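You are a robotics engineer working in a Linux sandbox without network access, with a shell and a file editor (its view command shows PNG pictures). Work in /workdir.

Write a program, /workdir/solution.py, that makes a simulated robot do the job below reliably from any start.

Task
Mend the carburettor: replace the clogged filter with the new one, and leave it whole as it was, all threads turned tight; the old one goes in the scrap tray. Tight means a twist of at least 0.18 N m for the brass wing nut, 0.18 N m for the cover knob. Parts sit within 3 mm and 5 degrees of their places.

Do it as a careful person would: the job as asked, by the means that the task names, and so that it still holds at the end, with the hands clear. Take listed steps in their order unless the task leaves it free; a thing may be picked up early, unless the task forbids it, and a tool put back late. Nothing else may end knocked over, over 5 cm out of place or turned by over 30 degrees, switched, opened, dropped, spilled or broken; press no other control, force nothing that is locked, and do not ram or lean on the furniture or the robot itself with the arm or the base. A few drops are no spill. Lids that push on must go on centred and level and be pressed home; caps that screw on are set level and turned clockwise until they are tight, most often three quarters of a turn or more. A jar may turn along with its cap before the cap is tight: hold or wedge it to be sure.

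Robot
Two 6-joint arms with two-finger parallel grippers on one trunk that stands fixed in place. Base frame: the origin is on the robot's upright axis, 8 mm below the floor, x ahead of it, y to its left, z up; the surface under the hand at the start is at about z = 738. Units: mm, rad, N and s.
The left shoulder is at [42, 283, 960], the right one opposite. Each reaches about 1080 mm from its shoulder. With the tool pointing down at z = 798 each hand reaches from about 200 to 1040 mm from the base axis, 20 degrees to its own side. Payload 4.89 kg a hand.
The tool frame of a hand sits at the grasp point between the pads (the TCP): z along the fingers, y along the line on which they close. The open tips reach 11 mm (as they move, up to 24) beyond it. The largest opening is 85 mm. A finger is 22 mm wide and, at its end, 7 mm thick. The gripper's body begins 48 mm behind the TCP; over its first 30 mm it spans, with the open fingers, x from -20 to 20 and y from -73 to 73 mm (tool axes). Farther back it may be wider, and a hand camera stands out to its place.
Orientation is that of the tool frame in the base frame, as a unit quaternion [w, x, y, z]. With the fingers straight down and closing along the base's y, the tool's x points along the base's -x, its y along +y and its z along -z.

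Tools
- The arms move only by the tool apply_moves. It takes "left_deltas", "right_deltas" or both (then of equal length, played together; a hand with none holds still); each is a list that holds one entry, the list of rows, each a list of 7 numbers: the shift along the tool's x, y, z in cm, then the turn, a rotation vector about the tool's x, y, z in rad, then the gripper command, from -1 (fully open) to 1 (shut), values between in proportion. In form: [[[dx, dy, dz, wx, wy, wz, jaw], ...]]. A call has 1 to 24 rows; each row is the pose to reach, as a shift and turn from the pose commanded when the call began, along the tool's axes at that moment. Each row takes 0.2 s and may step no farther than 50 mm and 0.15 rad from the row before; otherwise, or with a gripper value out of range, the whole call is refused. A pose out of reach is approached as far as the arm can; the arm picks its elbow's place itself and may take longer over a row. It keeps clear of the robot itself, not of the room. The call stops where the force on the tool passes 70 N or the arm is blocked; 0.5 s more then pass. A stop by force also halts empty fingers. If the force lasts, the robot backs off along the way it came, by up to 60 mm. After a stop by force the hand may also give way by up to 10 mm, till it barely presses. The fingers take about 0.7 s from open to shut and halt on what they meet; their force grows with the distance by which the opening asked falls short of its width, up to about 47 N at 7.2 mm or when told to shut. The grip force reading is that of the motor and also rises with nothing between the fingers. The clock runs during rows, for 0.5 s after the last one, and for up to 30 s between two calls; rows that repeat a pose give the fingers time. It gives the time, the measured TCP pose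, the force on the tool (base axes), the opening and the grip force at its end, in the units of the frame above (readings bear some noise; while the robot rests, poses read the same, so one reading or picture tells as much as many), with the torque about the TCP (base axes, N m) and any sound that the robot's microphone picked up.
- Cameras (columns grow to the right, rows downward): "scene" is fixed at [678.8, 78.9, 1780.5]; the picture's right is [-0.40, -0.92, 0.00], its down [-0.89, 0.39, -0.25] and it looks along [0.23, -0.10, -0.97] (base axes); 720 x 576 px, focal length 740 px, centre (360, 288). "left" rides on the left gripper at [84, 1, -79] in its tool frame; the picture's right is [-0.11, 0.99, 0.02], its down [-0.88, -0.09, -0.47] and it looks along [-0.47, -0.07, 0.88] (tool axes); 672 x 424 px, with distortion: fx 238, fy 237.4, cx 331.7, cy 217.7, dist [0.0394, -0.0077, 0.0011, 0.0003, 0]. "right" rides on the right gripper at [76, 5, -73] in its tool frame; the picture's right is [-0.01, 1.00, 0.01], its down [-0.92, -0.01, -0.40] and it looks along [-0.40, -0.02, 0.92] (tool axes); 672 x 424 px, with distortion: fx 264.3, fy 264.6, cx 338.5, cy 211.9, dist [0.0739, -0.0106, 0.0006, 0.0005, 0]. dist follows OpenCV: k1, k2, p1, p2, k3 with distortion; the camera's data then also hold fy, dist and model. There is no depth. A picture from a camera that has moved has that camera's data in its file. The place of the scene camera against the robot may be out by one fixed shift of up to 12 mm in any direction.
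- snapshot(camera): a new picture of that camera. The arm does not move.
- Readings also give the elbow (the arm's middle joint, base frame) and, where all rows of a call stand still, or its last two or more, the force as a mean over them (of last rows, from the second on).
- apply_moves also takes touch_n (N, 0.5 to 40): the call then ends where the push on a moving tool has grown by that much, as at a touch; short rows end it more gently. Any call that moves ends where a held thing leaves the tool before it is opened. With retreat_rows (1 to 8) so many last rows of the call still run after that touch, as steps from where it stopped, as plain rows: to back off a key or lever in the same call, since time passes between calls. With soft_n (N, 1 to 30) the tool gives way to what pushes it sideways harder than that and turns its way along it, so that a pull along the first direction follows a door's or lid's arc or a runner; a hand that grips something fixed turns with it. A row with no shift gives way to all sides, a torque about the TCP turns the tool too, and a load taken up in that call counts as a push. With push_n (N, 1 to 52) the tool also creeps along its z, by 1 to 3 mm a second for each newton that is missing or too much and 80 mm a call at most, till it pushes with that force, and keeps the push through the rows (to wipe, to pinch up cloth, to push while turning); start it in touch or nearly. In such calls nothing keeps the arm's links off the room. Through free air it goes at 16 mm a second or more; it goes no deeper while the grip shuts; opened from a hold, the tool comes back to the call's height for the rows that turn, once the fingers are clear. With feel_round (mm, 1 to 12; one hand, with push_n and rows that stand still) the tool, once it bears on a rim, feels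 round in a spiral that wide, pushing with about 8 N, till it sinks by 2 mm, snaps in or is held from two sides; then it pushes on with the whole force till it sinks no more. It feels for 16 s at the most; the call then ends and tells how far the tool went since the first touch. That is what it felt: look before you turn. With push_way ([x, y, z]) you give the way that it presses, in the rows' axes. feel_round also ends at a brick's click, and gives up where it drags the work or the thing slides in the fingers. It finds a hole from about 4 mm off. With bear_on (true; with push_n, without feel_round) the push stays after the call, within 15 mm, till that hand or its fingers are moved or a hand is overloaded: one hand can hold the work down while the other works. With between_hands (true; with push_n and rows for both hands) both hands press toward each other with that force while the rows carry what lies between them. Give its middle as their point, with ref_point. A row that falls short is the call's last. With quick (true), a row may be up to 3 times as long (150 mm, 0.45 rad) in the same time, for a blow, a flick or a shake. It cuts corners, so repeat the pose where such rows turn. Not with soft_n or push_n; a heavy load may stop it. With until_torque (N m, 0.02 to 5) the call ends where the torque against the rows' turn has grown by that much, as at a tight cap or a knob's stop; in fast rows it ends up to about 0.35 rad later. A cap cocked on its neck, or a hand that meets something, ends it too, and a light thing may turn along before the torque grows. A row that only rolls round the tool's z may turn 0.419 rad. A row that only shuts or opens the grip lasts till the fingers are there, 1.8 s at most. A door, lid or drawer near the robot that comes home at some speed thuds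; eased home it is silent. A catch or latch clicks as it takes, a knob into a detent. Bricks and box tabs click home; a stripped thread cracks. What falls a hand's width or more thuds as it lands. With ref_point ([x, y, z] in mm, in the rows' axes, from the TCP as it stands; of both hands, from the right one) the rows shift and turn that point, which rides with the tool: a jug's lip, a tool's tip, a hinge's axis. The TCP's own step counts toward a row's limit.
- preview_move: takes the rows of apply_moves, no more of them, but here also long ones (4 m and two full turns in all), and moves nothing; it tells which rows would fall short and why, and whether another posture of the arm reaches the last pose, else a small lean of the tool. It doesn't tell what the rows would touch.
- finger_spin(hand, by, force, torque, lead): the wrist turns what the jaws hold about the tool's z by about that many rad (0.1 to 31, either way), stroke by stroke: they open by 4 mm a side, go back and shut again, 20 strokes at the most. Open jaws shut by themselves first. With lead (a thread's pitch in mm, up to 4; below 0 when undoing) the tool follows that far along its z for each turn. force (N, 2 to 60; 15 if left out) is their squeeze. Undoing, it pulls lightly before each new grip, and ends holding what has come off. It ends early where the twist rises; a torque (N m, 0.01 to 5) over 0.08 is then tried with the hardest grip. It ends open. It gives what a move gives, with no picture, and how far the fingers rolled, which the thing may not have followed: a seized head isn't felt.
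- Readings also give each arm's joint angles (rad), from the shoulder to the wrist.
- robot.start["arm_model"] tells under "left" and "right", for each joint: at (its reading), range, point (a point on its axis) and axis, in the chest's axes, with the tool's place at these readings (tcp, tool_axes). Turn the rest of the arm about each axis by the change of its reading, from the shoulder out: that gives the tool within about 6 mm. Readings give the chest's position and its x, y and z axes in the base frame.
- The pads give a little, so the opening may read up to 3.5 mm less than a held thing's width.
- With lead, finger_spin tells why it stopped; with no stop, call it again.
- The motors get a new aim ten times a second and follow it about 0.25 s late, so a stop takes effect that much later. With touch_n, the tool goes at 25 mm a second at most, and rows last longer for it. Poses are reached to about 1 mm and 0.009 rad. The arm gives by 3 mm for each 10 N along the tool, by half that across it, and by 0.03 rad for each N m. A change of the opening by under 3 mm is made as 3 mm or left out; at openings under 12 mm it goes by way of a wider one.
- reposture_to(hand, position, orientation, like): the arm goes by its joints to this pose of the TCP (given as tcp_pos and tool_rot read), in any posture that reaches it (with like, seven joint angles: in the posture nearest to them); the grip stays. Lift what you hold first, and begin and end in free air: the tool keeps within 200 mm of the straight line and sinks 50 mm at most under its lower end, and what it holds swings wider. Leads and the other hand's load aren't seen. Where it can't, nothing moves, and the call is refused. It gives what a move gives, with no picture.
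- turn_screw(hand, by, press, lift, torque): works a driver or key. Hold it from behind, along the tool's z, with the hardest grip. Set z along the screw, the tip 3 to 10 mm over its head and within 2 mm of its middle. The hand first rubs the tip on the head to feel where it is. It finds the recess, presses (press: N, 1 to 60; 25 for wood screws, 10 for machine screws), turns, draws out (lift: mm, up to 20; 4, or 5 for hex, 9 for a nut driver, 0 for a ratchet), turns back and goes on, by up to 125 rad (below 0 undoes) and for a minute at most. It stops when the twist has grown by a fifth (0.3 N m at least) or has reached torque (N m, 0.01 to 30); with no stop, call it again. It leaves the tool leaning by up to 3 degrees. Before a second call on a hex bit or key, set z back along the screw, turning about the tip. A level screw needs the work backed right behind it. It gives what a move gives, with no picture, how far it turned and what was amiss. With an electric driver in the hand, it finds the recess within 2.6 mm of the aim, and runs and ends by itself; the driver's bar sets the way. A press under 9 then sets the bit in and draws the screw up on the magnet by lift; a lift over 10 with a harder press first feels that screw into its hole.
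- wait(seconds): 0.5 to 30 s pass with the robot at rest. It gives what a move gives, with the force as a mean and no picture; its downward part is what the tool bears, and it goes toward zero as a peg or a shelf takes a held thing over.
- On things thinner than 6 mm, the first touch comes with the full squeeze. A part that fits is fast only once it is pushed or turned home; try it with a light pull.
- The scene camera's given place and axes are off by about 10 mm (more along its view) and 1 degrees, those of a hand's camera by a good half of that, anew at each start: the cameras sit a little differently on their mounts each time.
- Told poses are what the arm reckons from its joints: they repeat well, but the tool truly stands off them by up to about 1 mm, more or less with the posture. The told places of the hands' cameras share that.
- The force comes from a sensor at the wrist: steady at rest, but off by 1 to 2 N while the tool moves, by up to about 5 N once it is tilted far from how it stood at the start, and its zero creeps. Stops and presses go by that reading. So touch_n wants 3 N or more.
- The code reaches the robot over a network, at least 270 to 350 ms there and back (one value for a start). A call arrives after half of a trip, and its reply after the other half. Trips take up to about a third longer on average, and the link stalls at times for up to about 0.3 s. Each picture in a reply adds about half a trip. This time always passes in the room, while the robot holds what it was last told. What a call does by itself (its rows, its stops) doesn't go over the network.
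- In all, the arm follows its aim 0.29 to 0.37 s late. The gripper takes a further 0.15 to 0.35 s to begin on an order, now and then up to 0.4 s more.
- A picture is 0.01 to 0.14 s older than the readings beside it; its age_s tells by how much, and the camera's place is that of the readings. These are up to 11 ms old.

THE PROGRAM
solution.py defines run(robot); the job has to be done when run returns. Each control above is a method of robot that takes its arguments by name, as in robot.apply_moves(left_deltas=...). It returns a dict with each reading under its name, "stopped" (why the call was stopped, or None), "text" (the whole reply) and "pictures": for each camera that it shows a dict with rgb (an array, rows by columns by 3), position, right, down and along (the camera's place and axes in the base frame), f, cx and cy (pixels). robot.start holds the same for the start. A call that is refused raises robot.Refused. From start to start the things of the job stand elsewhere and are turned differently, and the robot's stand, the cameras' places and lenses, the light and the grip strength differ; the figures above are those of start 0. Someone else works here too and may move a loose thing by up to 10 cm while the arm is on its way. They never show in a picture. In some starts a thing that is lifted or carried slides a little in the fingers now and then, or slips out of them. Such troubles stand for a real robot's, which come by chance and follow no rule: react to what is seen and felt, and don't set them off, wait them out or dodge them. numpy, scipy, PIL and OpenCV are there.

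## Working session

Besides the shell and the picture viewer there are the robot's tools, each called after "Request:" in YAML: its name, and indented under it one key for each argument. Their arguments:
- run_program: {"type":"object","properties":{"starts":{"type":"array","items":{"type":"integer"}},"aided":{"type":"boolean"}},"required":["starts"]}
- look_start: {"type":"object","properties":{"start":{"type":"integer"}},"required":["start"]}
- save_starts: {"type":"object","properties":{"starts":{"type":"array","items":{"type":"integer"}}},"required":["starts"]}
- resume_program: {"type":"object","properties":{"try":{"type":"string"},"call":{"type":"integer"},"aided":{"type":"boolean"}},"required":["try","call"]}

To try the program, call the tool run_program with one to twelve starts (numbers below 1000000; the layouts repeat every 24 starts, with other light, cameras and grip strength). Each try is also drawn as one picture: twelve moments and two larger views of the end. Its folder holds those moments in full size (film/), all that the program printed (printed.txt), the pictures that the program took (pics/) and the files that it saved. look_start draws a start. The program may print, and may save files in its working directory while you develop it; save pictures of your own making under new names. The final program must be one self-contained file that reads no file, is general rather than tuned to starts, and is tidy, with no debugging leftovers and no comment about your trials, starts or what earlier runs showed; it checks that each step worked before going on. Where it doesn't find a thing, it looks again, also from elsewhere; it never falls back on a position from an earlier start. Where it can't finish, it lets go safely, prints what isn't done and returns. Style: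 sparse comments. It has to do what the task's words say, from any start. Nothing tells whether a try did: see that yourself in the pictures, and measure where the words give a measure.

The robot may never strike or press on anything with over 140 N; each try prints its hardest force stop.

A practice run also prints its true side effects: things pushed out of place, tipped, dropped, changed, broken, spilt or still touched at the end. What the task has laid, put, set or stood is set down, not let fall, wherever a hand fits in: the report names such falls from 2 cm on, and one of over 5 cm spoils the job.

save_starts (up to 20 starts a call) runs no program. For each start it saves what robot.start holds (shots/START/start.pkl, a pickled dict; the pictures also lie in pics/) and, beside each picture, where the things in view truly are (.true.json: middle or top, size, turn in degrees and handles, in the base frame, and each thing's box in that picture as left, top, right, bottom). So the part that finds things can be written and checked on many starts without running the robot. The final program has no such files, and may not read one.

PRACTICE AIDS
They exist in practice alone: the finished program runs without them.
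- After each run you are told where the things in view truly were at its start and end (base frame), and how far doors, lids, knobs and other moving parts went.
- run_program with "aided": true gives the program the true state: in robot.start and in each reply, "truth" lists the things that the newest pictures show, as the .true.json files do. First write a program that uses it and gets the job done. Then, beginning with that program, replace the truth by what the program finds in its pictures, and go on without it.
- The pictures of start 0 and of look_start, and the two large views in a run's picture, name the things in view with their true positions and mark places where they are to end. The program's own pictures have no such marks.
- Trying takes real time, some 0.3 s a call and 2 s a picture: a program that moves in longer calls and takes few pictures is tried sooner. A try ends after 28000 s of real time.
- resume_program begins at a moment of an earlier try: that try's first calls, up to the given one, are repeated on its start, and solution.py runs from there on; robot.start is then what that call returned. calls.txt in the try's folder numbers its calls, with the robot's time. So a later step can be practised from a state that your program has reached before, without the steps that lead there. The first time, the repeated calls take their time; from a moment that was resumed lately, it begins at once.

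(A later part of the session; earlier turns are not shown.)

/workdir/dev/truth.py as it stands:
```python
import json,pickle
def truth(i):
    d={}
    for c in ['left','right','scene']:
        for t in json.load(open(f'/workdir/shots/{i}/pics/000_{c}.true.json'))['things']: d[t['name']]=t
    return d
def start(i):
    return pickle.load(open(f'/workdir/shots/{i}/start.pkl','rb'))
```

View /tmp/a.png

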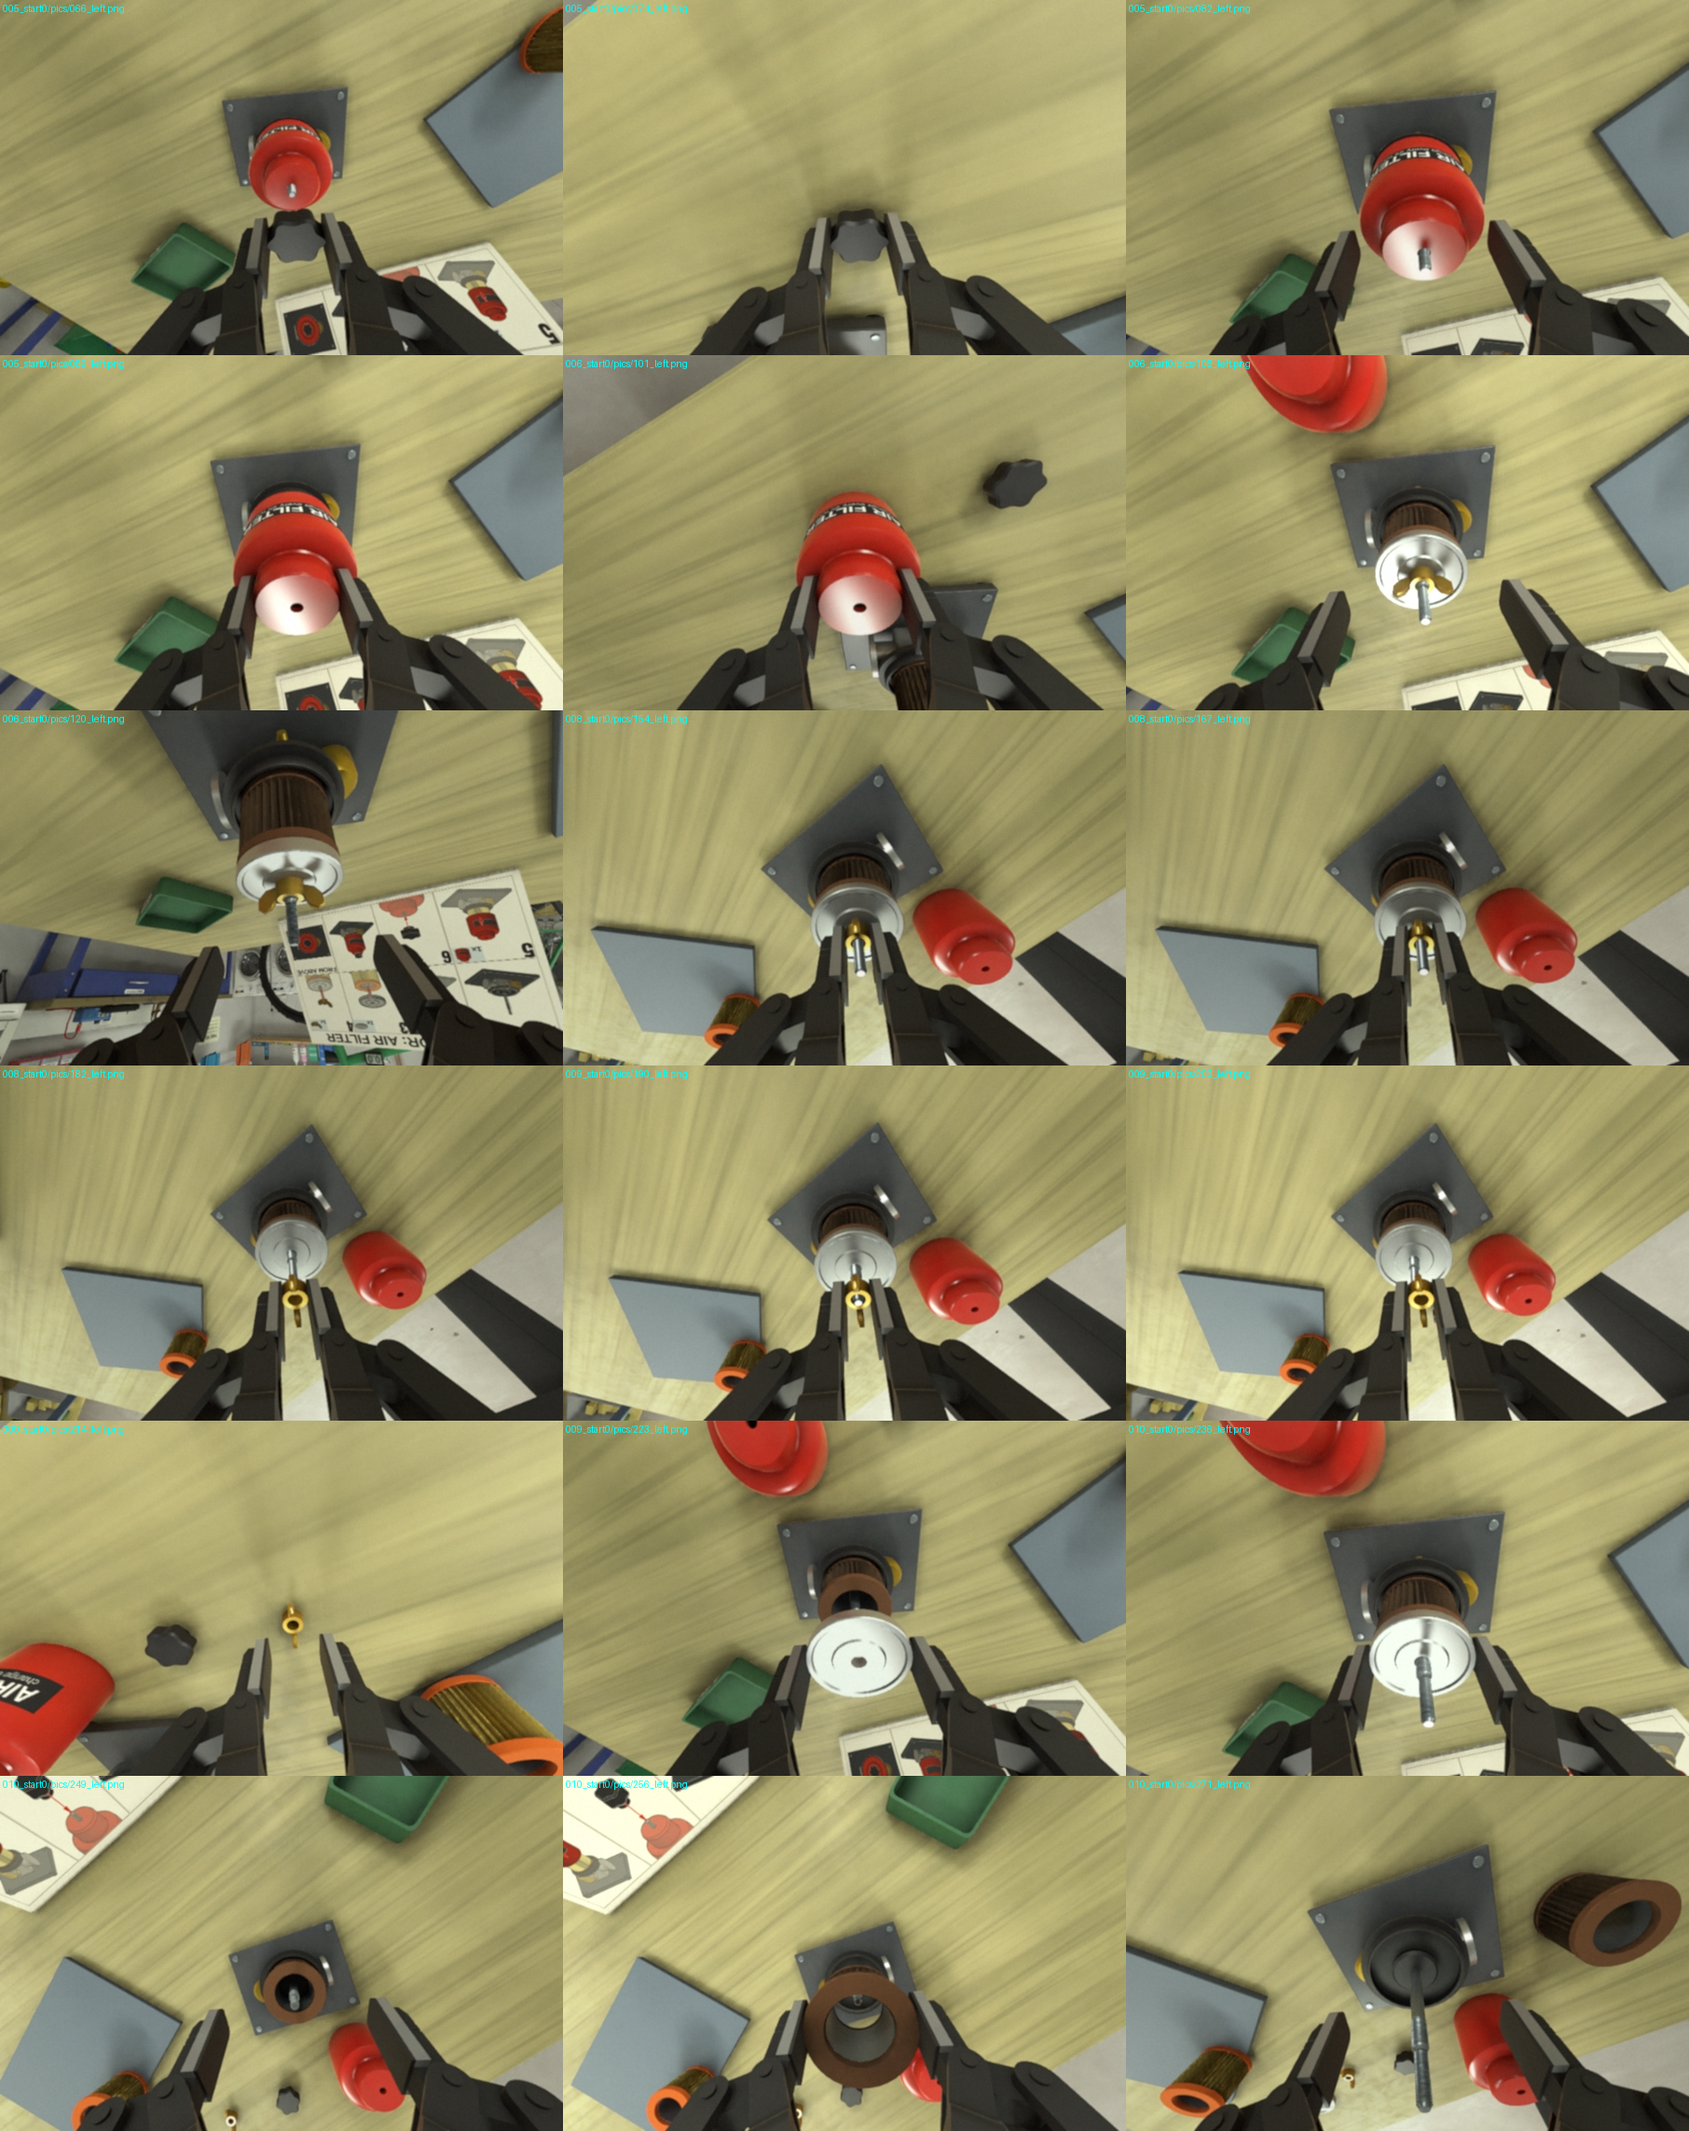

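```bash
cd /workdir && cat runs/003_start0/pics/007_left.json; echo; cat shots/3/pics/000_left.true.json | head -80; python -c "
import sys; sys.path.insert(0,'dev')
from truth import *
s=start(3)
for k,v in s.items():
    if k=='pictures':
        for c,p in v.items(): print(c,{a:b for a,b in p.items() if a!='rgb'})
    elif k!='text': print(k,v)
print(s['text'])
"; head -c 5000 runs/009_start0/printed.txt
```

```text
{"position": [811.4, -46.4, 1010.4], "right": [-0.7813, 0.6239, -0.0173], "down": [0.5428, 0.6929, 0.4747], "along": [0.3081, 0.3615, -0.88], "f": 238.0, "cx": 331.7, "cy": 217.7, "fy": 237.4, "dist": [0.0394, -0.0077, 0.0011, 0.0003, 0], "model": "radial", "age_s": 0.13}
{"time_s": 0.0, "things": [{"name": "mower carburettor", "centre": [781.0, -36.0, 808.0], "size": [155.0, 124.0, 146.0], "yaw": -171.0, "tilt": 0, "foot_top_z": [735.0, 881.0], "box": [156, 174, 250, 247]}, {"name": "new filter", "centre": [815.0, 154.0, 761.0], "size": [60.0, 60.0, 52.0], "yaw": -98.0, "tilt": 0, "foot_top_z": [735.0, 787.0], "box": [283, 211, 312, 247]}, {"name": "air filter cover", "centre": [781.0, -36.0, 828.0], "size": [79.0, 79.0, 83.0], "yaw": -171.0, "tilt": 0, "foot_top_z": [787.0, 870.0], "box": [152, 208, 219, 263]}, {"name": "cover knob", "centre": [781.0, -36.0, 880.0], "size": [33.0, 33.0, 19.0], "yaw": 98.0, "tilt": 0, "foot_top_z": [871.0, 889.0], "box": [151, 247, 179, 268]}, {"name": "scrap tray", "top": [967.0, -300.0, 739.0], "size": [155.0, 128.0], "yaw": -103.0}]}stopped None
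clock 0.0
left_tcp_pos [632.3, 230.6, 1090.6]
left_tool_rot [0.0, 0.0, 1.0, 0.0]
left_wrist_force [0.1, -0.1, -0.1]
left_moment [0.01, 0.01, 0.0]
left_finger_gap 85.1
left_grasp_force 0.1
left_joint angles [0.096, 0.232, 0.0, 1.443, 1.676, 1.571, 0.094]
left_elbow [157.1, 403.9, 1374.2]
right_tcp_pos [509.2, -234.1, 1118.0]
right_tool_rot [0.0, 0.0, 1.0, 0.0]
right_wrist_force [-0.2, 0.0, 0.0]
right_moment [0.0, -0.03, 0.0]
right_finger_gap 85.1
right_grasp_force 0.0
right_joint angles [0.113, -0.056, 0.0, 1.689, 1.632, 1.571, 0.113]
right_elbow [36.1, -416.0, 1384.0]
chest position [-0.1, -0.0, 960.0]
chest axes [[1.0, 0.0, 0.0], [0.0, 1.0, 0.0], [0.0, 0.0, 1.0]]
scene {'position': array([ 602.8, -276.1, 1735. ]), 'right': array([ 0.6316, -0.7753,  0.    ]), 'down': array([-0.7176, -0.5845, -0.3787]), 'along': array([ 0.2936,  0.2392, -0.9255]), 'f': 791.3, 'cx': 360.0, 'cy': 288.0, 'age_s': 0.042}
right {'position': array([ 423.8, -238.3, 1196.6]), 'right': array([ 0.0334,  0.9991, -0.0259]), 'down': array([ 0.9346, -0.022 ,  0.355 ]), 'along': array([ 0.3541, -0.036 , -0.9345]), 'f': 243.6, 'cx': 342.9, 'cy': 213.3, 'fy': 243.1, 'dist': array([ 0.0325, -0.0171,  0.0012, -0.0013,  0.    ]), 'model': 'radial', 'age_s': 0.02}
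left {'position': array([ 555.9,  225.3, 1162. ]), 'right': array([0.0178, 0.9992, 0.0369]), 'down': array([ 0.8707, -0.0335,  0.4907]), 'along': array([ 0.4915,  0.0234, -0.8706]), 'f': 217.5, 'cx': 337.4, 'cy': 219.4, 'fy': 217.5, 'dist': array([ 0.0446,  0.0085, -0.0004,  0.0007,  0.    ]), 'model': 'radial', 'age_s': 0.041}
arm_model {'left': {'at': [0.09547, 0.23178, 0.00017, 1.44356, 1.67552, 1.57097, 0.09512], 'range': [[-2.96706, 2.96706], [-1.65806, 1.95477], [0.0, 0.0], [0.03491, 2.86234], [-1.15192, 4.76475], [-2.96706, 2.96706], [-3.05433, 3.05433]], 'point': [[60.0, 420.0, 0.0], [46.8, 282.6, 0.0], [46.8, 282.6, 0.0], [156.5, 403.7, 413.6], [544.6, 366.5, 372.7], [532.5, 240.1, 372.7], [632.1, 230.6, 272.7]], 'axis': [[0.0, 0.0, -1.0], [0.0954, 0.9954, 0.0], [0.0, 0.0, 0.0], [0.0954, 0.9954, 0.0], [-0.0954, -0.9954, 0.0], [0.9954, -0.0954, 0.0001], [-0.0001, -0.0002, 1.0]], 'slides': [False, False, False, False, False, False, False], 'tcp': [632.1, 230.6, 130.7], 'tool_axes': [[-1.0, 0.0004, -0.0001], [0.0004, 1.0, 0.0002], [0.0001, 0.0002, -1.0]]}, 'right': {'at': [0.11327, -0.05603, 0.0, 1.68896, 1.63258, 1.5708, 0.11327], 'range': [[-2.96706, 2.96706], [-1.65806, 1.95477], [0.0, 0.0], [0.03491, 2.86234], [-1.15192, 4.76475], [-2.96706, 2.96706], [-3.05433, 3.05433]], 'point': [[60.0, -420.0, 0.0], [44.4, -282.9, 0.0], [44.4, -282.9, 0.0], [35.6, -415.7, 424.3], [424.3, -371.5, 399.9], [410.0, -245.3, 399.9], [509.3, -234.0, 299.9]], 'axis': [[0.0, 0.0, 1.0], [-0.1131, 0.9936, 0.0], [0.0, 0.0, 0.0], [-0.1131, 0.9936, 0.0], [0.1131, -0.9936, 0.0], [-0.9936, -0.1131, 0.0005], [-0.0005, 0.0, -1.0]], 'slides': [False, False, False, False, False, False, False], 'tcp': [509.2, -234.0, 157.8], 'tool_axes': [[-1.0, 0.0, 0.0005], [0.0, 1.0, 0.0], [-0.0005, 0.0, -1.0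]]}}
clock: 0.0
left_tcp_pos: [632.3, 230.6, 1090.6]
left_tool_rot: [0.0, 0.0, 1.0, 0.0]
left_wrist_force: [0.1, -0.1, -0.1]
left_moment: [0.01, 0.01, 0.0]
left_finger_gap: 85.1
left_grasp_force: 0.1
left_joint angles: [0.096, 0.232, 0.0, 1.443, 1.676, 1.571, 0.094]
left_elbow: [157.1, 403.9, 1374.2]
right_tcp_pos: [509.2, -234.1, 1118.0]
right_tool_rot: [0.0, 0.0, 1.0, 0.0]
right_wrist_force: [-0.2, 0.0, 0.0]
right_moment: [0.0, -0.03, 0.0]
right_finger_gap: 85.1
right_grasp_force: 0.0
right_joint angles: [0.113, -0.056, 0.0, 1.689, 1.632, 1.571, 0.113]
right_elbow: [36.1, -416.0, 1384.0]
chest position: [-0.1, -0.0, 960.0]
chest axes: [[1.0, 0.0, 0.0], [0.0, 1.0, 0.0], [0.0, 0.0, 1.0]]
mv[857.   22.6 914. ]  | t 426.2 [857.6  21.8 913.9] e [ 0.6 -0.8 -0.1] [ 2. -1. -3.] yaw 2.27 F [0.3, -0.4, 0.2] M [0.05, 0.02, 0.01] gap 15.5 46.6 
mv[857.   22.6 898. ] {'touch_n': 4} | t 428.7 [857.6  21.9 898.5] e [ 0.6 -0.7  0.5] [ 1.  2. -3.] yaw 2.27 F [-0.1, 0.0, 0.2] M [0.0, -0.03, 0.01] gap 15.5 46.7 
   T brass wing nut [858.0, 22.0, 881.0] [35.0, 17.0, 17.0] 133.0 0 [873.0, 890.0]
mv[857.   22.6 914. ]  | t 430.2 [857.8  22.  914.4] e [ 0.8 -0.6  0.4] [ 1.  2. -3.] yaw 2.27 F [0.4, 0.0, -1.2] M [0.0, 0.04, -0.01] gap 15.5 46.8 
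mv[856.5  22.1 914. ]  | t 431.3 [857.6  22.  914.7] e [ 1.13 -0.15  0.7 ] [ 1.  2. -3.] yaw 2.27 F [1.1, -0.2, -0.5] M [0.03, 0.15, -0.01] gap 15.5 46.8 
mv[856.5  22.1 898. ] {'touch_n': 4} | t 433.7 [857.6  21.9 898.5] e [ 1.13 -0.25  0.5 ] [ 1.  2. -3.] yaw 2.27 F [0.3, -0.4, -0.1] M [0.05, 0.02, 0.0] gap 15.5 47.0 
   T brass wing nut [858.0, 22.0, 881.0] [35.0, 17.0, 17.0] 133.0 0 [873.0, 890.0]
mv[856.5  22.1 914. ]  | t 435.2 [857.8  21.9 914.5] e [ 1.33 -0.25  0.5 ] [ 1.  2. -3.] yaw 2.27 F [0.2, -0.2, -0.4] M [0.04, 0.02, -0.01] gap 15.5 47.4 
mv[856.   21.8 914. ]  | t 436.3 [856.1  21.2 914.5] e [ 0.09 -0.56  0.5 ] [ 1.  2. -3.] yaw 2.27 F [0.5, -0.6, -0.7] M [0.08, 0.06, 0.01] gap 15.5 46.4 
mv[856.   21.8 898. ] {'touch_n': 4} | t 438.8 [856.4  21.3 898.5] e [ 0.39 -0.46  0.5 ] [ 1.  2. -3.] yaw 2.27 F [0.2, -0.9, 0.5] M [0.13, 0.0, 0.0] gap 15.5 47.1 
   T brass wing nut [857.0, 21.0, 881.0] [35.0, 17.0, 17.0] 133.0 0 [873.0, 890.0]
mv[856.   21.8 914. ]  | t 440.3 [856.6  21.4 913.9] e [ 0.59 -0.36 -0.1 ] [ 3.  3. -3.] yaw 2.27 F [0.5, -0.6, -0.9] M [0.1, 0.06, 0.0] gap 15.5 47.0 
mv[855.5  21.3 914. ]  | t 441.4 [856.5  21.4 914.3] e [1.03 0.09 0.3 ] [ 1.  2. -3.] yaw 2.27 F [0.8, -0.3, -1.0] M [0.05, 0.11, 0.0] gap 15.5 46.8 
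mv[855.5  21.3 898. ] {'touch_n': 4} | t 443.9 [856.6  21.  898.9] e [ 1.13 -0.31  0.9 ] [ 1.  2. -3.] yaw 2.27 F [0.7, -0.2, 0.5] M [0.05, 0.08, 0.01] gap 15.5 46.8 
   T brass wing nut [857.0, 21.0, 882.0] [35.0, 17.0, 17.0] 133.0 0 [873.0, 890.0]
mv[855.5  21.3 914. ]  | t 445.4 [856.4  21.1 913.4] e [ 0.93 -0.21 -0.6 ] [ 3.  3. -3.] yaw 2.27 F [0.4, -0.1, -0.4] M [0.02, 0.04, 0.01] gap 15.5 46.6 
mv[854.7  20.7 914. ]  | t 446.4 [855.   20.7 914. ] e [0.29 0.04 0.  ] [ 1.  2. -3.] yaw 2.27 F [0.5, -0.6, -0.3] M [0.1, 0.06, 0.0] gap 15.5 46.9 
mv[854.7  20.7 898. ] {'touch_n': 4} | t 448.3 [854.8  20.5 909.5] e [ 0.09 -0.16 11.5 ] [ 3.  3. -3.] yaw 2.27 F [0.9, -0.4, 0.0] M [0.05, 0.12, 0.0] gap 15.5 46.4 ["stopped in row 5 (left hand): the force on the tool changed by as much as was asked; the commanded pose now lies on the row's line, as far along as the tool got"]
   T brass wing nut [855.0, 20.0, 893.0] [35.0, 17.0, 17.0] 133.0 0 [884.0, 901.0]
mv[854.7  20.7 914. ]  | t 449.8 [854.8  20.5 914. ] e [ 0.09 -0.16  0.  ] [-3. -1.  0.] yaw 2.27 F [0.3, -0.3, -0.7] M [0.06, 0.04, -0.01] gap 15.5 46.8 
mv[857.  22. 925.]  | t 450.9 [857.2  21.9 924.8] e [ 0.2 -0.1 -0.2] [-3. -1.  0.] yaw 2.27 F [0.4, -1.1, -1.0] M [0.17, 0.04, -0.01] gap 15.5 46.7 
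mv[800. 150. 925.]  | t 453.8 [799.9 150.1 925.1] e [-0.1  0.1  0.1] [-8. -2.  1.] yaw 1.00 F [0.5, -0.5, -0.1] M [0.09, 0.05, 0.0] gap 15.5 47.1 
mv[740. 220. 925.]  | t 456.6 [739.8 220.3 924.4] e [-0.2  0.3 -0.6] [-5.  5.  1.] yaw -0.30 F [0.6, -1.3, 0.0] M [0.2, 0.07, 0.0] gap 15.5 46.8 
   T brass wing nut [740.0, 220.0, 907.0] [35.0, 17.0, 17.0] -15.0 0 [899.0, 916.0]
mv[740. 220. 772.]  | t 458.8 [740.3 219.2 771.2] e [ 0.3 -0.8 -0.8] [-9. -3.  1.] yaw -0.30 F [0.6, -0.6, 0.8] M [0.08, 0.06, 0.02] gap 15.5 46.9 
mv[740. 220. 756.] {'touch_n': 3} | t 460.8 [740.5 219.  763.6] e [ 0.5 -1.   7.6] [-9. -3.  1.] yaw -0.30 F [-0.2, -0.5, 0.8] M [0.05, -0.02, 0.0] gap 15.5 46.5 ["stopped in row 6 (left hand): the force on the tool changed by as much as was asked; the commanded pose now lies on the row's line, as far along as the tool got"]
   T brass wing nut [740.0, 219.0, 746.0] [35.0, 17.0, 17.0] -15.0 0 [738.0, 755.0]
mv[740.5 219.  763.6]  | t 462.9 [740.6 219.1 763.6] e [0.1 0.1 0. ] [0. 0. 0.] yaw -0.30 F [-0.04, -0.29, 0.27] M [0.05, -0.03, 0.0] gap 30.4 0.0 
mv[740.5 219.  793.6]  | t 463.9 [740.3 219.4 793.1] e [-0.2  0.4 -0.5] [0. 0. 0.] yaw -0.30 F [0.0, -0.6, -0.3] M [0.1, -0.02, 0.0] gap 30.4 0.0 
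   T brass wing nut [740.0, 219.0, 746.0] [35.0, 17.0, 17.0] -15.0 0 [738.0, 755.0]
mv[740. 220. 920.]  | t 466.0 [740.2 219.3 920.2] e [ 0.2 -0.7  0.2] [ 2.  2. -0.] yaw -0.30 F [0.2, -0.4, -0.9] M [0.07, 0.0, 0.0] gap 80.5 0.0 
mv[857.3  22.2 920. ]  | t 468.3 [857.4  21.6 918.9] e [ 0.1 -0.6 -1.1] [ 5.  3. -0.] yaw -0.30 F [0.1, -0.6, 0.5] M [0.09, 0.0, -0.01] gap 80.5 0.1 
mv[857.3  22.2 862. ] {'touch_n': 4} | t 471.4 [857.1  21.5 861.6] e [-0.2 -0.7 -0.4] [ 3.  4. -0.] yaw -0.30 F [-0.7, -0.8, 0.3] M [0.11, -0.12, -0.01] gap 80.5 0.0 
   T filter end plate [857.0, 22.0, 846.0] [60.0, 60.0, 8.0] -107.0 0 [842.0, 850.0]
mv[857.3  22.2 862. ]  | t 474.2 [857.2  21.6 861.4] e [
```

```bash
cd /workdir && cat > dev/top.py <<'EOF'
import sys; sys.path.insert(0,'/workdir/dev')
from truth import *
import numpy as np, cv2
ims=[]
for i in range(24):
    s=start(i); T=truth(i); p=s['pictures']['scene']
    z=T['mower carburettor']['foot_top_z'][0]
    xs=np.arange(1300,400,-3.); ys=np.arange(650,-650,-3.)
    X,Y=np.meshgrid(xs,ys,indexing='ij')
    P=np.stack([X,Y,np.full_like(X,z)],-1)-p['position']
    u=p['f']*(P@p['right'])/(P@p['along'])+p['cx']; v=p['f']*(P@p['down'])/(P@p['along'])+p['cy']
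    im=cv2.remap(p['rgb'],u.astype('f4'),v.astype('f4'),cv2.INTER_LINEAR)
    for x in (500,600,700): cv2.line(im,(0,int((1300-x)/3)),(433,int((1300-x)/3)),(0,255,255),1)
    cv2.line(im,(217,0),(217,300),(0,255,255),1)
    cv2.putText(im,str(i),(5,20),0,0.7,(255,0,255),2)
    ims.append(im)
W=np.vstack([np.hstack(ims[r*4:r*4+4]) for r in range(6)])
cv2.imwrite('/tmp/a.png',W[...,::-1])
EOF
python dev/top.py
```

```text
(no output)
```

View /tmp/a.png

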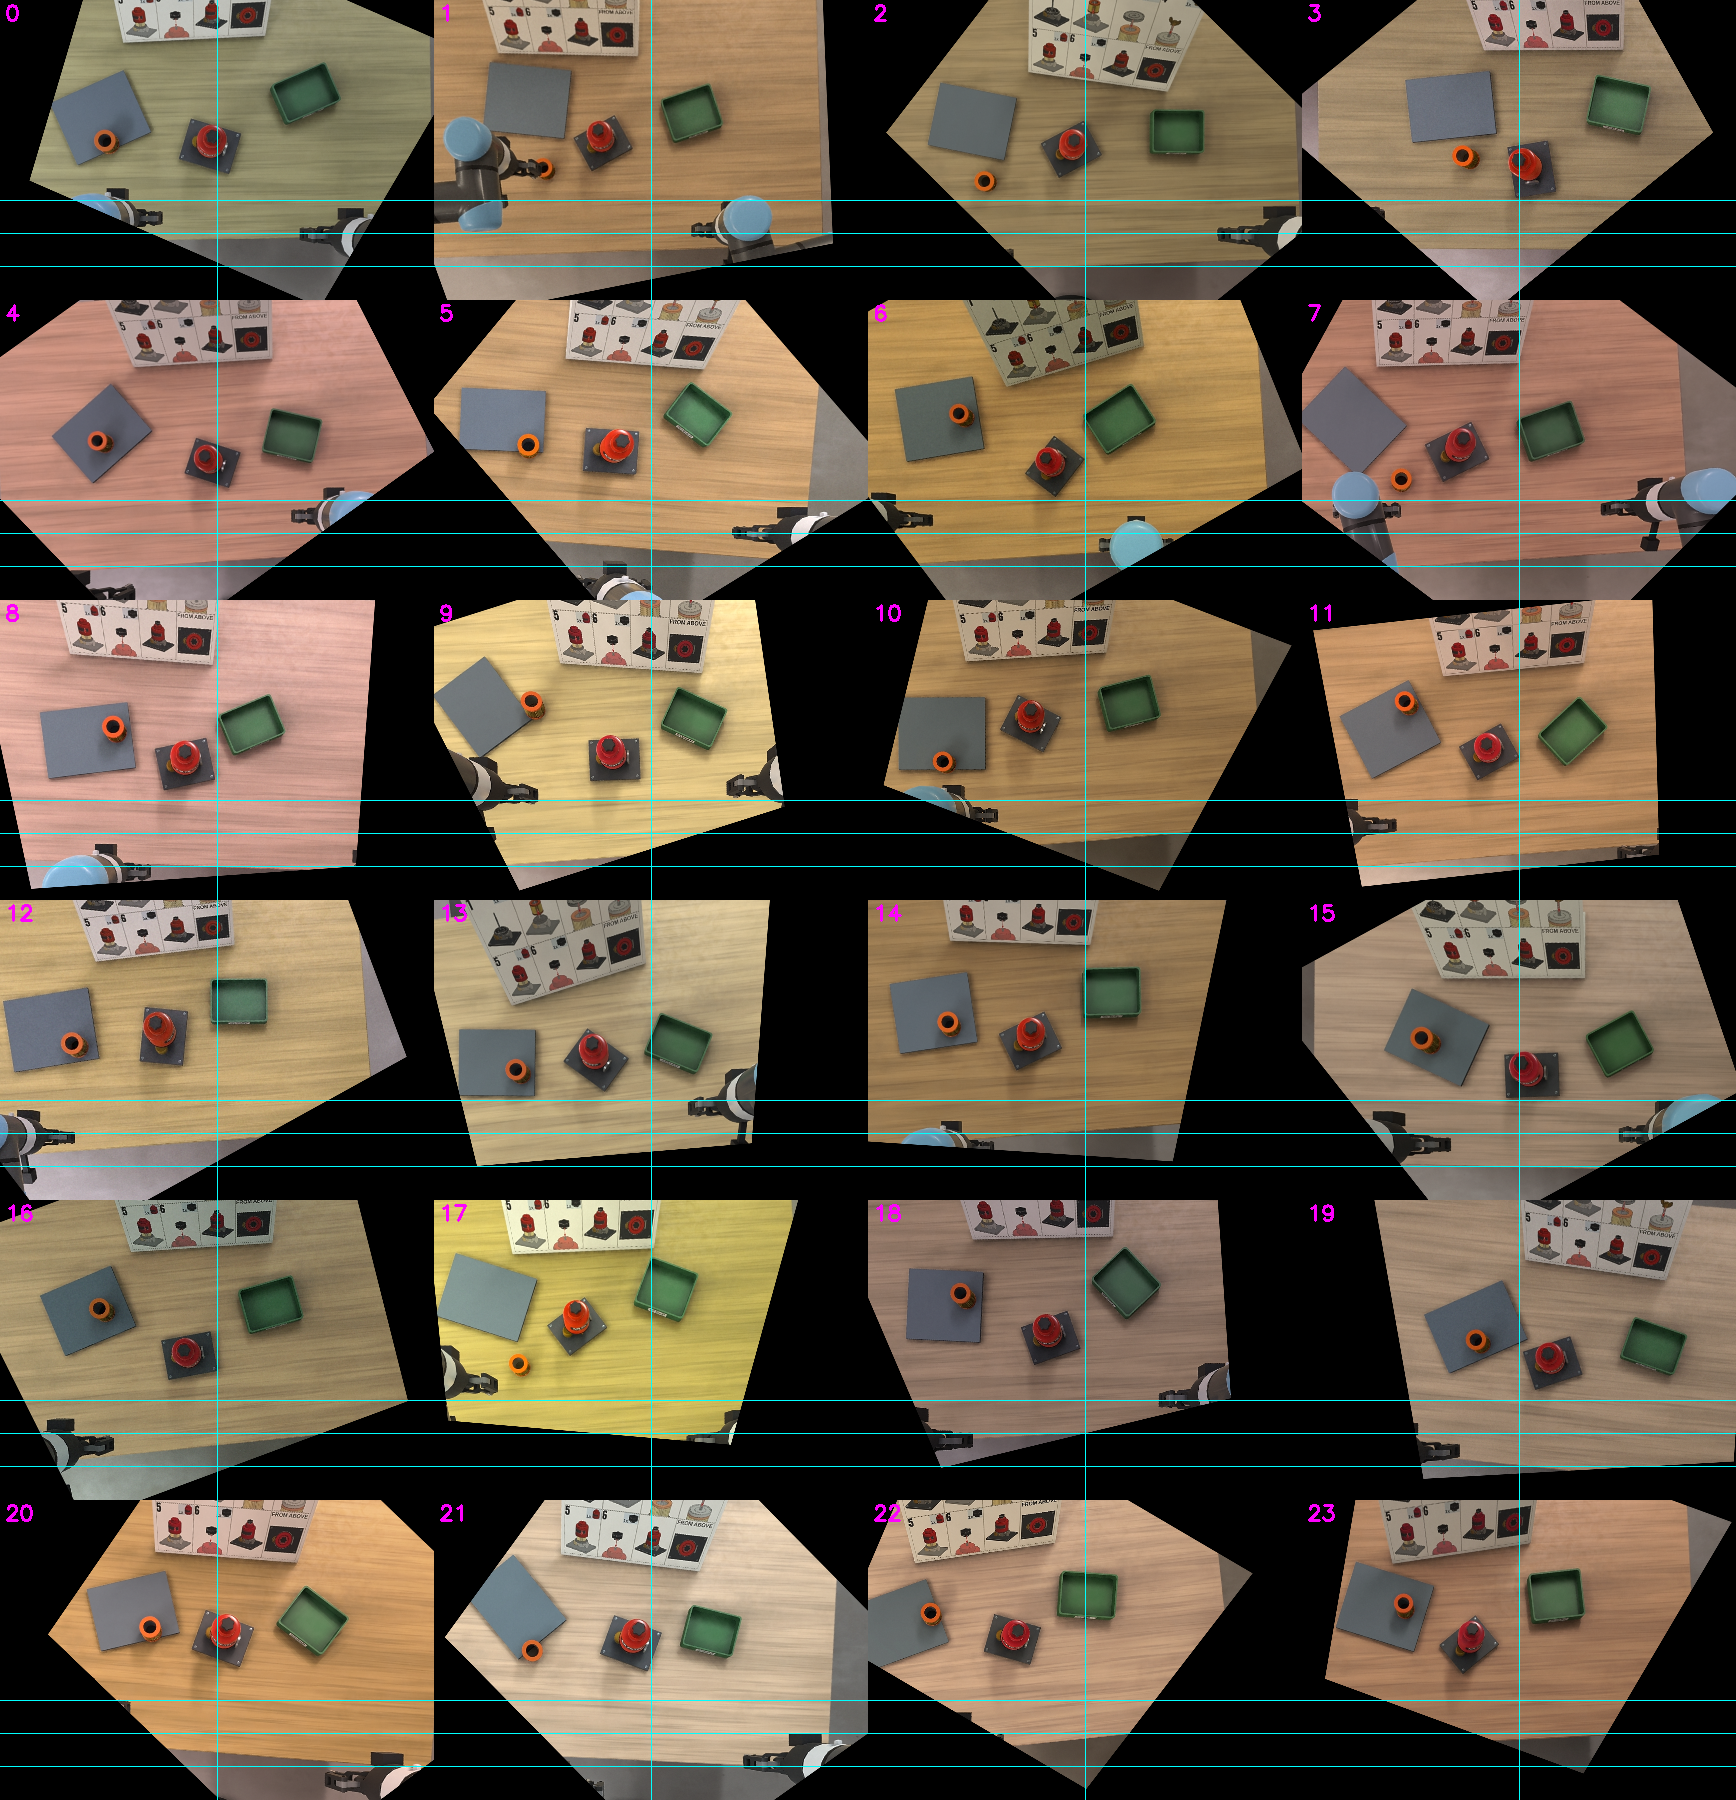

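```bash
cd /workdir && grep -h -i "short" runs/*/printed.txt | head -5 | cut -c1-600; cat > dev/motion.py <<'EOF'
import cv2
import numpy as np
from scipy import ndimage
from scipy.spatial.transform import Rotation

UP = np.array([0.0, 0.0, 1.0])
TURN = 2 * np.pi


class Trouble(Exception):
    """A step did not work out."""


def spin(vector):
    return Rotation.from_rotvec(vector).as_matrix()


def unit(v):
    return v / (np.linalg.norm(v, axis=-1, keepdims=True) + 1e-12)


def wrap(angle, period=TURN):
    return (angle + period / 2) % period - period / 2


def apart(a, b):
    return float(np.hypot(a[0] - b[0], a[1] - b[1]))


def at_height(point, z):
    return np.array([point[0], point[1], z], float)


def tool_frame(yaw, lean=0.0):
    """Fingers down, closing line level; lean swings the fingers toward the camera's side."""
    return spin(UP * yaw) @ np.diag([-1.0, 1.0, -1.0]) @ spin([0.0, lean, 0.0])


def tip_length(gap):
    return np.sqrt(57.5 ** 2 - (gap / 2 - 5.5) ** 2) - 33.0


class Arm:
    """One arm, with the pose that it was last told."""

    LINKS, OFFSET, WRIST, TOOL = 817.0, 134.0, 100.0, 242.0

    def __init__(self, robot, side):
        self.robot, self.side = robot, side
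        self.sign = 1 if side == "left" else -1
        self.base = np.array([60.0, 420.0 * self.sign, 960.0])
        self.reply = robot.start if "clock" in robot.start else robot.wait(seconds=0.5)
        self.opening = min(self.gap, 85.0)
        self.resync()

    def read(self, name):
        return np.array(self.reply[f"{self.side}_{name}"], float)

    @property
    def pos(self):
        return self.read("tcp_pos")

    @property
    def rot(self):
        return Rotation.from_quat(np.roll(self.read("tool_rot"), -1)).as_matrix()

    @property
    def gap(self):
        return float(self.read("finger_gap"))

    @property
    def force(self):
        return self.read("mean force" if f"{self.side}_mean force" in self.reply else "wrist_force")

    @property
    def twist(self):
        return self.sign * self.read("joint angles")[6]

    @property
    def yaw(self):
        rough = self.twist - self.sign * self.read("joint angles")[0]
        return rough + wrap(np.arctan2(-self.aim_rot[0, 1], self.aim_rot[1, 1]) - rough)

    @property
    def lean(self):
        return np.arctan2(self.aim_rot[2, 0], -self.aim_rot[2, 2])

    def resync(self):
        self.aim, self.aim_rot = self.pos, self.rot

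    def heading(self, point):
        """Yaw of the tool over a point when the wrist is not twisted."""
        way = np.asarray(point)[:2] - self.base[:2]
        return np.arctan2(way[1], way[0]) + self.sign * np.arcsin(self.OFFSET / np.hypot(*way))

    def slack(self, pos, yaw, lean=0.0):
        """How far the arm is from full stretch at this pose, in mm."""
        along = tool_frame(yaw, lean)[:, 2]
        wrist = pos - self.TOOL * along
        normal = spin(UP * self.heading(wrist))[:, 1]
        return self.LINKS - np.linalg.norm(wrist - self.TOOL * unit(np.cross(along, normal)) - self.base)

    def reachable(self, pos, yaw, lean=0.0):
        """The pose's position, drawn toward the shoulder as far as needed."""
        pos = np.array(pos, float)
        while self.slack(pos, yaw, lean) < 8:
            pos[:2] -= 2 * unit(pos[:2] - self.base[:2])
        return pos

    def play(self, poses, **options):
        """Runs (position, rotation, opening) rows in one call; true if it was stopped."""
        rows, last = [], np.zeros(3)
        for pos, rot, opening in poses:
            turn = Rotation.from_matrix(self.aim_rot.T @ rot).as_rotvec()
            last = min(turn, turn - TURN * unit(turn), key=lambda t: np.linalg.norm(t - last))
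            shift = self.aim_rot.T @ (pos - self.aim) / 10
            rows.append([*map(float, shift), *map(float, last), float(np.clip(1 - opening / 42.5, -1, 1))])
        self.reply = self.robot.apply_moves(**{f"{self.side}_deltas": [rows]}, **options)
        begin = self.aim
        self.aim, self.aim_rot, self.opening = poses[-1]
        stopped = self.reply["stopped"]
        if stopped and "row's line" in stopped:
            way = unit(self.aim - begin)
            self.aim = begin + way * (way @ (self.pos - begin))
        elif stopped or "push_n" in options or "short" in self.reply["text"]:
            self.resync()
        return bool(stopped)

    def move(self, pos=None, yaw=None, lean=None, opening=None, step=40.0, rest=0, **options):
        """Goes along a straight line; true if it was stopped on the way."""
        begin = np.array([*self.aim, self.yaw, self.lean])
        end = begin.copy()
        for part, value in ((slice(0, 3), pos), (3, yaw), (4, lean)):
            if value is not None:
                end[part] = value
        opening = self.opening if opening is None else opening
        way = end - begin
        count = int(max(1, np.ceil(np.linalg.norm(way[:3]) / step), np.ceil(np.hypot(*way[3:]) / 0.125)))
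        line = [begin + way * min(k / count, 1) for k in range(1, count + rest + 1)]
        poses = [(p[:3], tool_frame(*p[3:]), opening) for p in line]
        return any(self.play(poses[k:k + 24], **options) for k in range(0, len(poses), 24))

    def roll(self, angle, sink=0.0, opening=None, step=0.4, **options):
        """Turns clockwise about the tool's axis, after setting the opening if one is given."""
        poses = [] if opening is None else [(self.aim, self.aim_rot, opening)]
        opening = self.opening if opening is None else opening
        count = int(max(1, np.ceil(abs(angle) / step)))
        for share in np.arange(1, count + 1) / count:
            poses.append((self.aim + self.aim_rot[:, 2] * sink * share,
                          self.aim_rot @ spin(UP * angle * share), opening))
        return self.play(poses, **options)

    def grip(self, opening, rest=0):
        self.play([(self.aim, self.aim_rot, opening)] * (1 + rest))
        return self.gap
EOF
cat > dev/rec.py <<'EOF'
import pickle, time
np.set_printoptions(suppress=True, precision=2, linewidth=200)
class Rec:
    """Development wrapper: logs calls and stores what each picture was taken with."""
    def __init__(s, robot):
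        s.r = robot; s.start = robot.start; s.Refused = robot.Refused
        s.last = robot.start; s.shots = []; s.tag = ''; s.n = 0; s.T = {}
        s.note(robot.start)
        for c in robot.start.get('pictures', {}): s.store(c, robot.start)
    def note(s, r):
        for t in r.get('truth', []): s.T[t['name'] + ('/top' if 'top' in t else '')] = t
    def store(s, c, r):
        p = dict(r['pictures'][c]); p['png'] = cv2.imencode('.png', p.pop('rgb'))[1]
        s.shots.append(dict(n=s.n, cam=c, tag=s.tag, pic=p, truth=r.get('truth'), T=dict(s.T),
                            state={k: v for k, v in s.last.items() if k not in ('pictures', 'text', 'truth')}))
    def snapshot(s, camera):
        r = s.r.snapshot(camera=camera); s.n += 1; s.note(r); s.store(camera, r)
        print('   #%d snap %s %s (shot %d)' % (s.n, camera, s.tag, len(s.shots) - 1))
        return r
    def __getattr__(s, name):
        f = getattr(s.r, name)
        def call(**kw):
            r = f(**kw); s.n += 1; s.last = r; s.note(r)
            h = kw.get('hand') or ('left' if 'left_deltas' in kw else 'right')
            rows = kw.get(h + '_deltas', [[[0] * 7]])[0]
            extra = [x[:150] for x in r['text'].split('\n') if not x.startswith(('left_', 'right_', 'chest', 'clock'))]
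            if 'clock' in r:
                print('   #%d t%.0f %s %s n%d' % (s.n, r['clock'], h[0], '' if name == 'apply_moves' else name, len(rows)), np.array(rows[-1]) * [10, 10, 10, 1, 1, 1, 1], {k: v for k, v in kw.items() if 'deltas' not in k} or '',
                  'p', r[h + '_tcp_pos'], 'q6', r[h + '_joint angles'][6], 'F', r.get(h + '_mean force', r[h + '_wrist_force']), 'M', r[h + '_moment'], 'g', r[h + '_finger_gap'], r[h + '_grasp_force'], extra or '')
            return r
        return call
    def save(s): pickle.dump(s.shots, open('shots.pkl', 'wb'))
EOF
cat dev/motion.py dev/rec.py - > solution.py <<'EOF'
def run(robot):
    r = Rec(robot)
    try: job(r)
    finally: r.save()
def job(r):
    A = {h: Arm(r, h) for h in ('left', 'right')}
    c = r.T['mower carburettor']; top = at_height(c['centre'], c['foot_top_z'][1] + 8); z0 = c['foot_top_z'][0]
    w, o = sorted(A.values(), key=lambda a: apart(a.base, top))
    print('work', w.side, top)
    def home(a): a.move([520, a.sign * 380, 1040], 0, 0)
    def view(a, p, tw, lean, tag):
        yaw = a.heading(p) + tw
        if abs(lean) + abs(a.lean) < 0.05 and apart(a.aim, p) < 60: a.roll(a.yaw - yaw)
        a.move(a.reachable(p, yaw, lean), yaw, lean, rest=1)
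        r.tag = tag; r.snapshot(camera=a.side)
    home(o)
    r.tag = 'home'; r.snapshot(camera=o.side)
    out = at_height(unit(top[:2] - w.base[:2]), 0)
    view(w, top + 70 * UP - 90 * out, 0, 0, 'cal')
    view(w, top + 40 * UP, -1.4, 0, 'cal')
    view(w, top + 40 * UP, -2.75, 0, 'cal')
    view(w, top + 40 * UP, -2.75, 0.45, 'cal')
    view(w, top + 40 * UP, -2.75, 0, 'cal')
    view(w, top + 40 * UP, 2.75, 0, 'cal')
    view(w, top + 40 * UP, 1.4, 0, 'cal')
    view(w, top + 40 * UP, 0, 0, 'cal')
    view(w, top + 40 * UP, 0, -0.35, 'cal')
    w.move(w.reachable(top + 40 * UP, 0), w.heading(top), 0, opening=0, rest=2)
    w.move(top + 32 * UP)
    w.move(top + 15 * UP, step=2, touch_n=3)
    r.tag = 'touch'; r.snapshot(camera=w.side)
    w.move(top + 32 * UP); w.grip(55)
    w.move(top + 7 * UP, rest=2)
    r.tag = 'around'; r.snapshot(camera=w.side)
    w.grip(28, 2); w.grip(55); w.roll(np.pi / 2); w.grip(55, 2); w.grip(28, 2)
    r.tag = 'grip'; r.snapshot(camera=w.side)
    w.grip(85); w.move(w.reachable(top + 40 * UP, 0)); home(w)
    out = at_height(unit(top[:2] - o.base[:2]), 0)
    view(o, top + 70 * UP - 90 * out, 0, 0, 'cal2')
    view(o, top + 50 * UP, 0, -0.35, 'cal2')
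    view(o, top + 50 * UP, 1.4, 0, 'cal2')
    view(o, top + 50 * UP, 2.75, 0.55, 'cal2')
    def own(a):
        t = r.T['new filter' if a.side == 'left' else 'scrap tray/top']
        p = at_height(t.get('centre', t.get('top')), z0)
        view(a, p + 200 * UP, 2.75, 0.5, 'own'); view(a, p + 110 * UP, 2.75, 0.5, 'own')
        a.move(a.aim + 100 * UP - [60, 0, 0])
    own(o); own(w)
    r.tag = 'end'; r.snapshot(camera='scene')
EOF
```

```text
{'stopped': None, 'text': 'left hand would fall short: row 8, 9, 10 (row 8: joint 3 at its end (1 is at the shoulder); short by 11.0 mm and 0.0 rad; no clear posture reaches the last pose from here; it does with the tool turned by [0.244, -0.471, 0.0] rad about the base axes)', 'left hand would fall short': 'row 8, 9, 10 (row 8: joint 3 at its end (1 is at the shoulder); short by 11.0 mm and 0.0 rad; no clear posture reaches the last pose from here; it does with the tool turned by [0.244, -0.471, 0.0] rad about the base axes)', 'truth': [{'name': 'mower carburettor', 'centre': [857.0, 22.0, 81
```

Request:
run_program:
  starts: [1]
  aided: true

```text
start 1: the program ran to its end; ended at 86 s after 60 calls; force stops 0; side effects: none; picture: runs/018_start1/film.png
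truly, at the start (base frame, mm): mower carburettor middle [837.0, 160.0, 804.0], turned -61.0 degrees; new filter middle [755.0, 332.0, 761.0], turned -115.0 degrees; air filter cover middle [837.0, 160.0, 822.0], turned -61.0 degrees; cover knob middle [837.0, 160.0, 869.0], turned -61.0 degrees; scrap tray top [922.0, -103.0, 741.0], turned -71.0 degrees; air cleaner board middle [966.0, 389.0, 742.0], turned -96.0 degrees
truly, at the end (base frame, mm): mower carburettor middle [837.0, 160.0, 804.0], turned -61.0 degrees; new filter middle [755.0, 332.0, 761.0], turned -115.0 degrees; air filter cover middle [837.0, 160.0, 822.0], turned -61.0 degrees; cover knob middle [837.0, 160.0, 869.0], turned -61.0 degrees; air cleaner board middle [966.0, 389.0, 742.0], turned -96.0 degrees; scrap tray middle [922.0, -103.0, 751.0], turned -71.0 degrees
, 0.02] g 85.3 0.1 ['right hand out of reach, approached as far as the arm can: row 4 (row 4: joint 3 at its end (1 is at the shoulder); short by 2.0 mm and 0.122 rad)', "right joints allow a turn about the tool's z of: [3.316, -2.618]"]
   #47 snap right cal2 (shot 18)
   #48 t70 r  n22 [-2.37 -1.74  1.07  0.34  0.38 -2.41 -1.  ]  p [832.8, 158.7, 928.5] q6 -0.384 F [0.0, -1.5, 0.5] M [0.17, 0.03, 0.03] g 85.3 0.1 ['right hand out of reach, approached as far as the arm can: row 1 (row 1: joint 3 at its end (1 is at the shoulder); short by 1.0 mm and 0.105 rad)', "right joints allow a turn about the tool's z of: [3.316, -2.618]"]
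   #49 snap right cal2 (shot 19)
   #50 t72 r  n19 [ 136.38 -236.15  -46.35    0.25    0.47   -2.1    -1.  ]  p [834.2, 150.0, 928.2] q6 -0.454 F [0.1, -0.3, 1.0] M [0.0, 0.03, -0.01] g 85.3 0.0 ['right hand out of reach, approached as far as the arm can: row 1 (row 1: joint 3 at its end (1 is at the shoulder); short by 7.0 mm and 0.07 rad)', "right joints allow a turn about the tool's z of: [3.491, -2.618]"]
   #51 snap right own (shot 20)
   #52 t74 r  n19 [ 166.42 -220.85   42.92    0.25    0.46   -2.04   -1.  ]  p [834.9, 141.3, 924.4] q6 -0.517 F [0.3, -0.6, 0.0] M [0.08, 0.04, 0.0] g 85.3 0.1 ['right hand out of reach, approached as far as the arm can: row 1 (row 1: joint 3 at its end (1 is at the shoulder); short by 7.0 mm and 0.07 rad)', "right joints allow a turn about the tool's z of: [3.491, -2.443]"]
   #53 snap right own (shot 21)
   #54 t76 r  n3 [   8.83   49.41 -105.27   -0.01    0.      0.     -1.  ]  p [774.6, 141.6, 1026.0] q6 -0.485 F [-0.2, -1.1, 0.3] M [0.15, -0.01, 0.0] g 85.3 0.1 ["right joints allow a turn about the tool's z of: [3.491, -2.443]"]
   #55 t81 l  n24 [-235.    -48.    103.      0.7     0.11   -2.74   -1.  ]  p [754.9, 331.6, 937.1] q6 2.726 F [-0.5, -0.3, 0.4] M [0.03, -0.05, 0.04] g 85.3 0.0 ["left joints allow a turn about the tool's z of: [5.76, -0.349]"]
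   #56 snap left own (shot 22)
   #57 t84 l  n4 [-43.15   0.    78.98   0.     0.    -0.    -1.  ]  p [754.6, 332.5, 847.0] q6 2.724 F [-0.3, 0.4, 0.3] M [-0.06, -0.03, 0.0] g 85.3 0.1 ["left joints allow a turn about the tool's z of: [5.76, -0.349]"]
   #58 snap left own (shot 23)
   #59 t86 l  n3 [  -1.95   19.16 -115.02    0.      0.      0.     -1.  ]  p [694.8, 332.7, 946.0] q6 2.71 F [-0.3, -0.3, -0.4] M [0.03, -0.07, 0.03] g 85.3 0.1 ["left joints allow a turn about the tool's z of: [5.76, -0.349]"]
   #60 snap scene end (shot 24)
```

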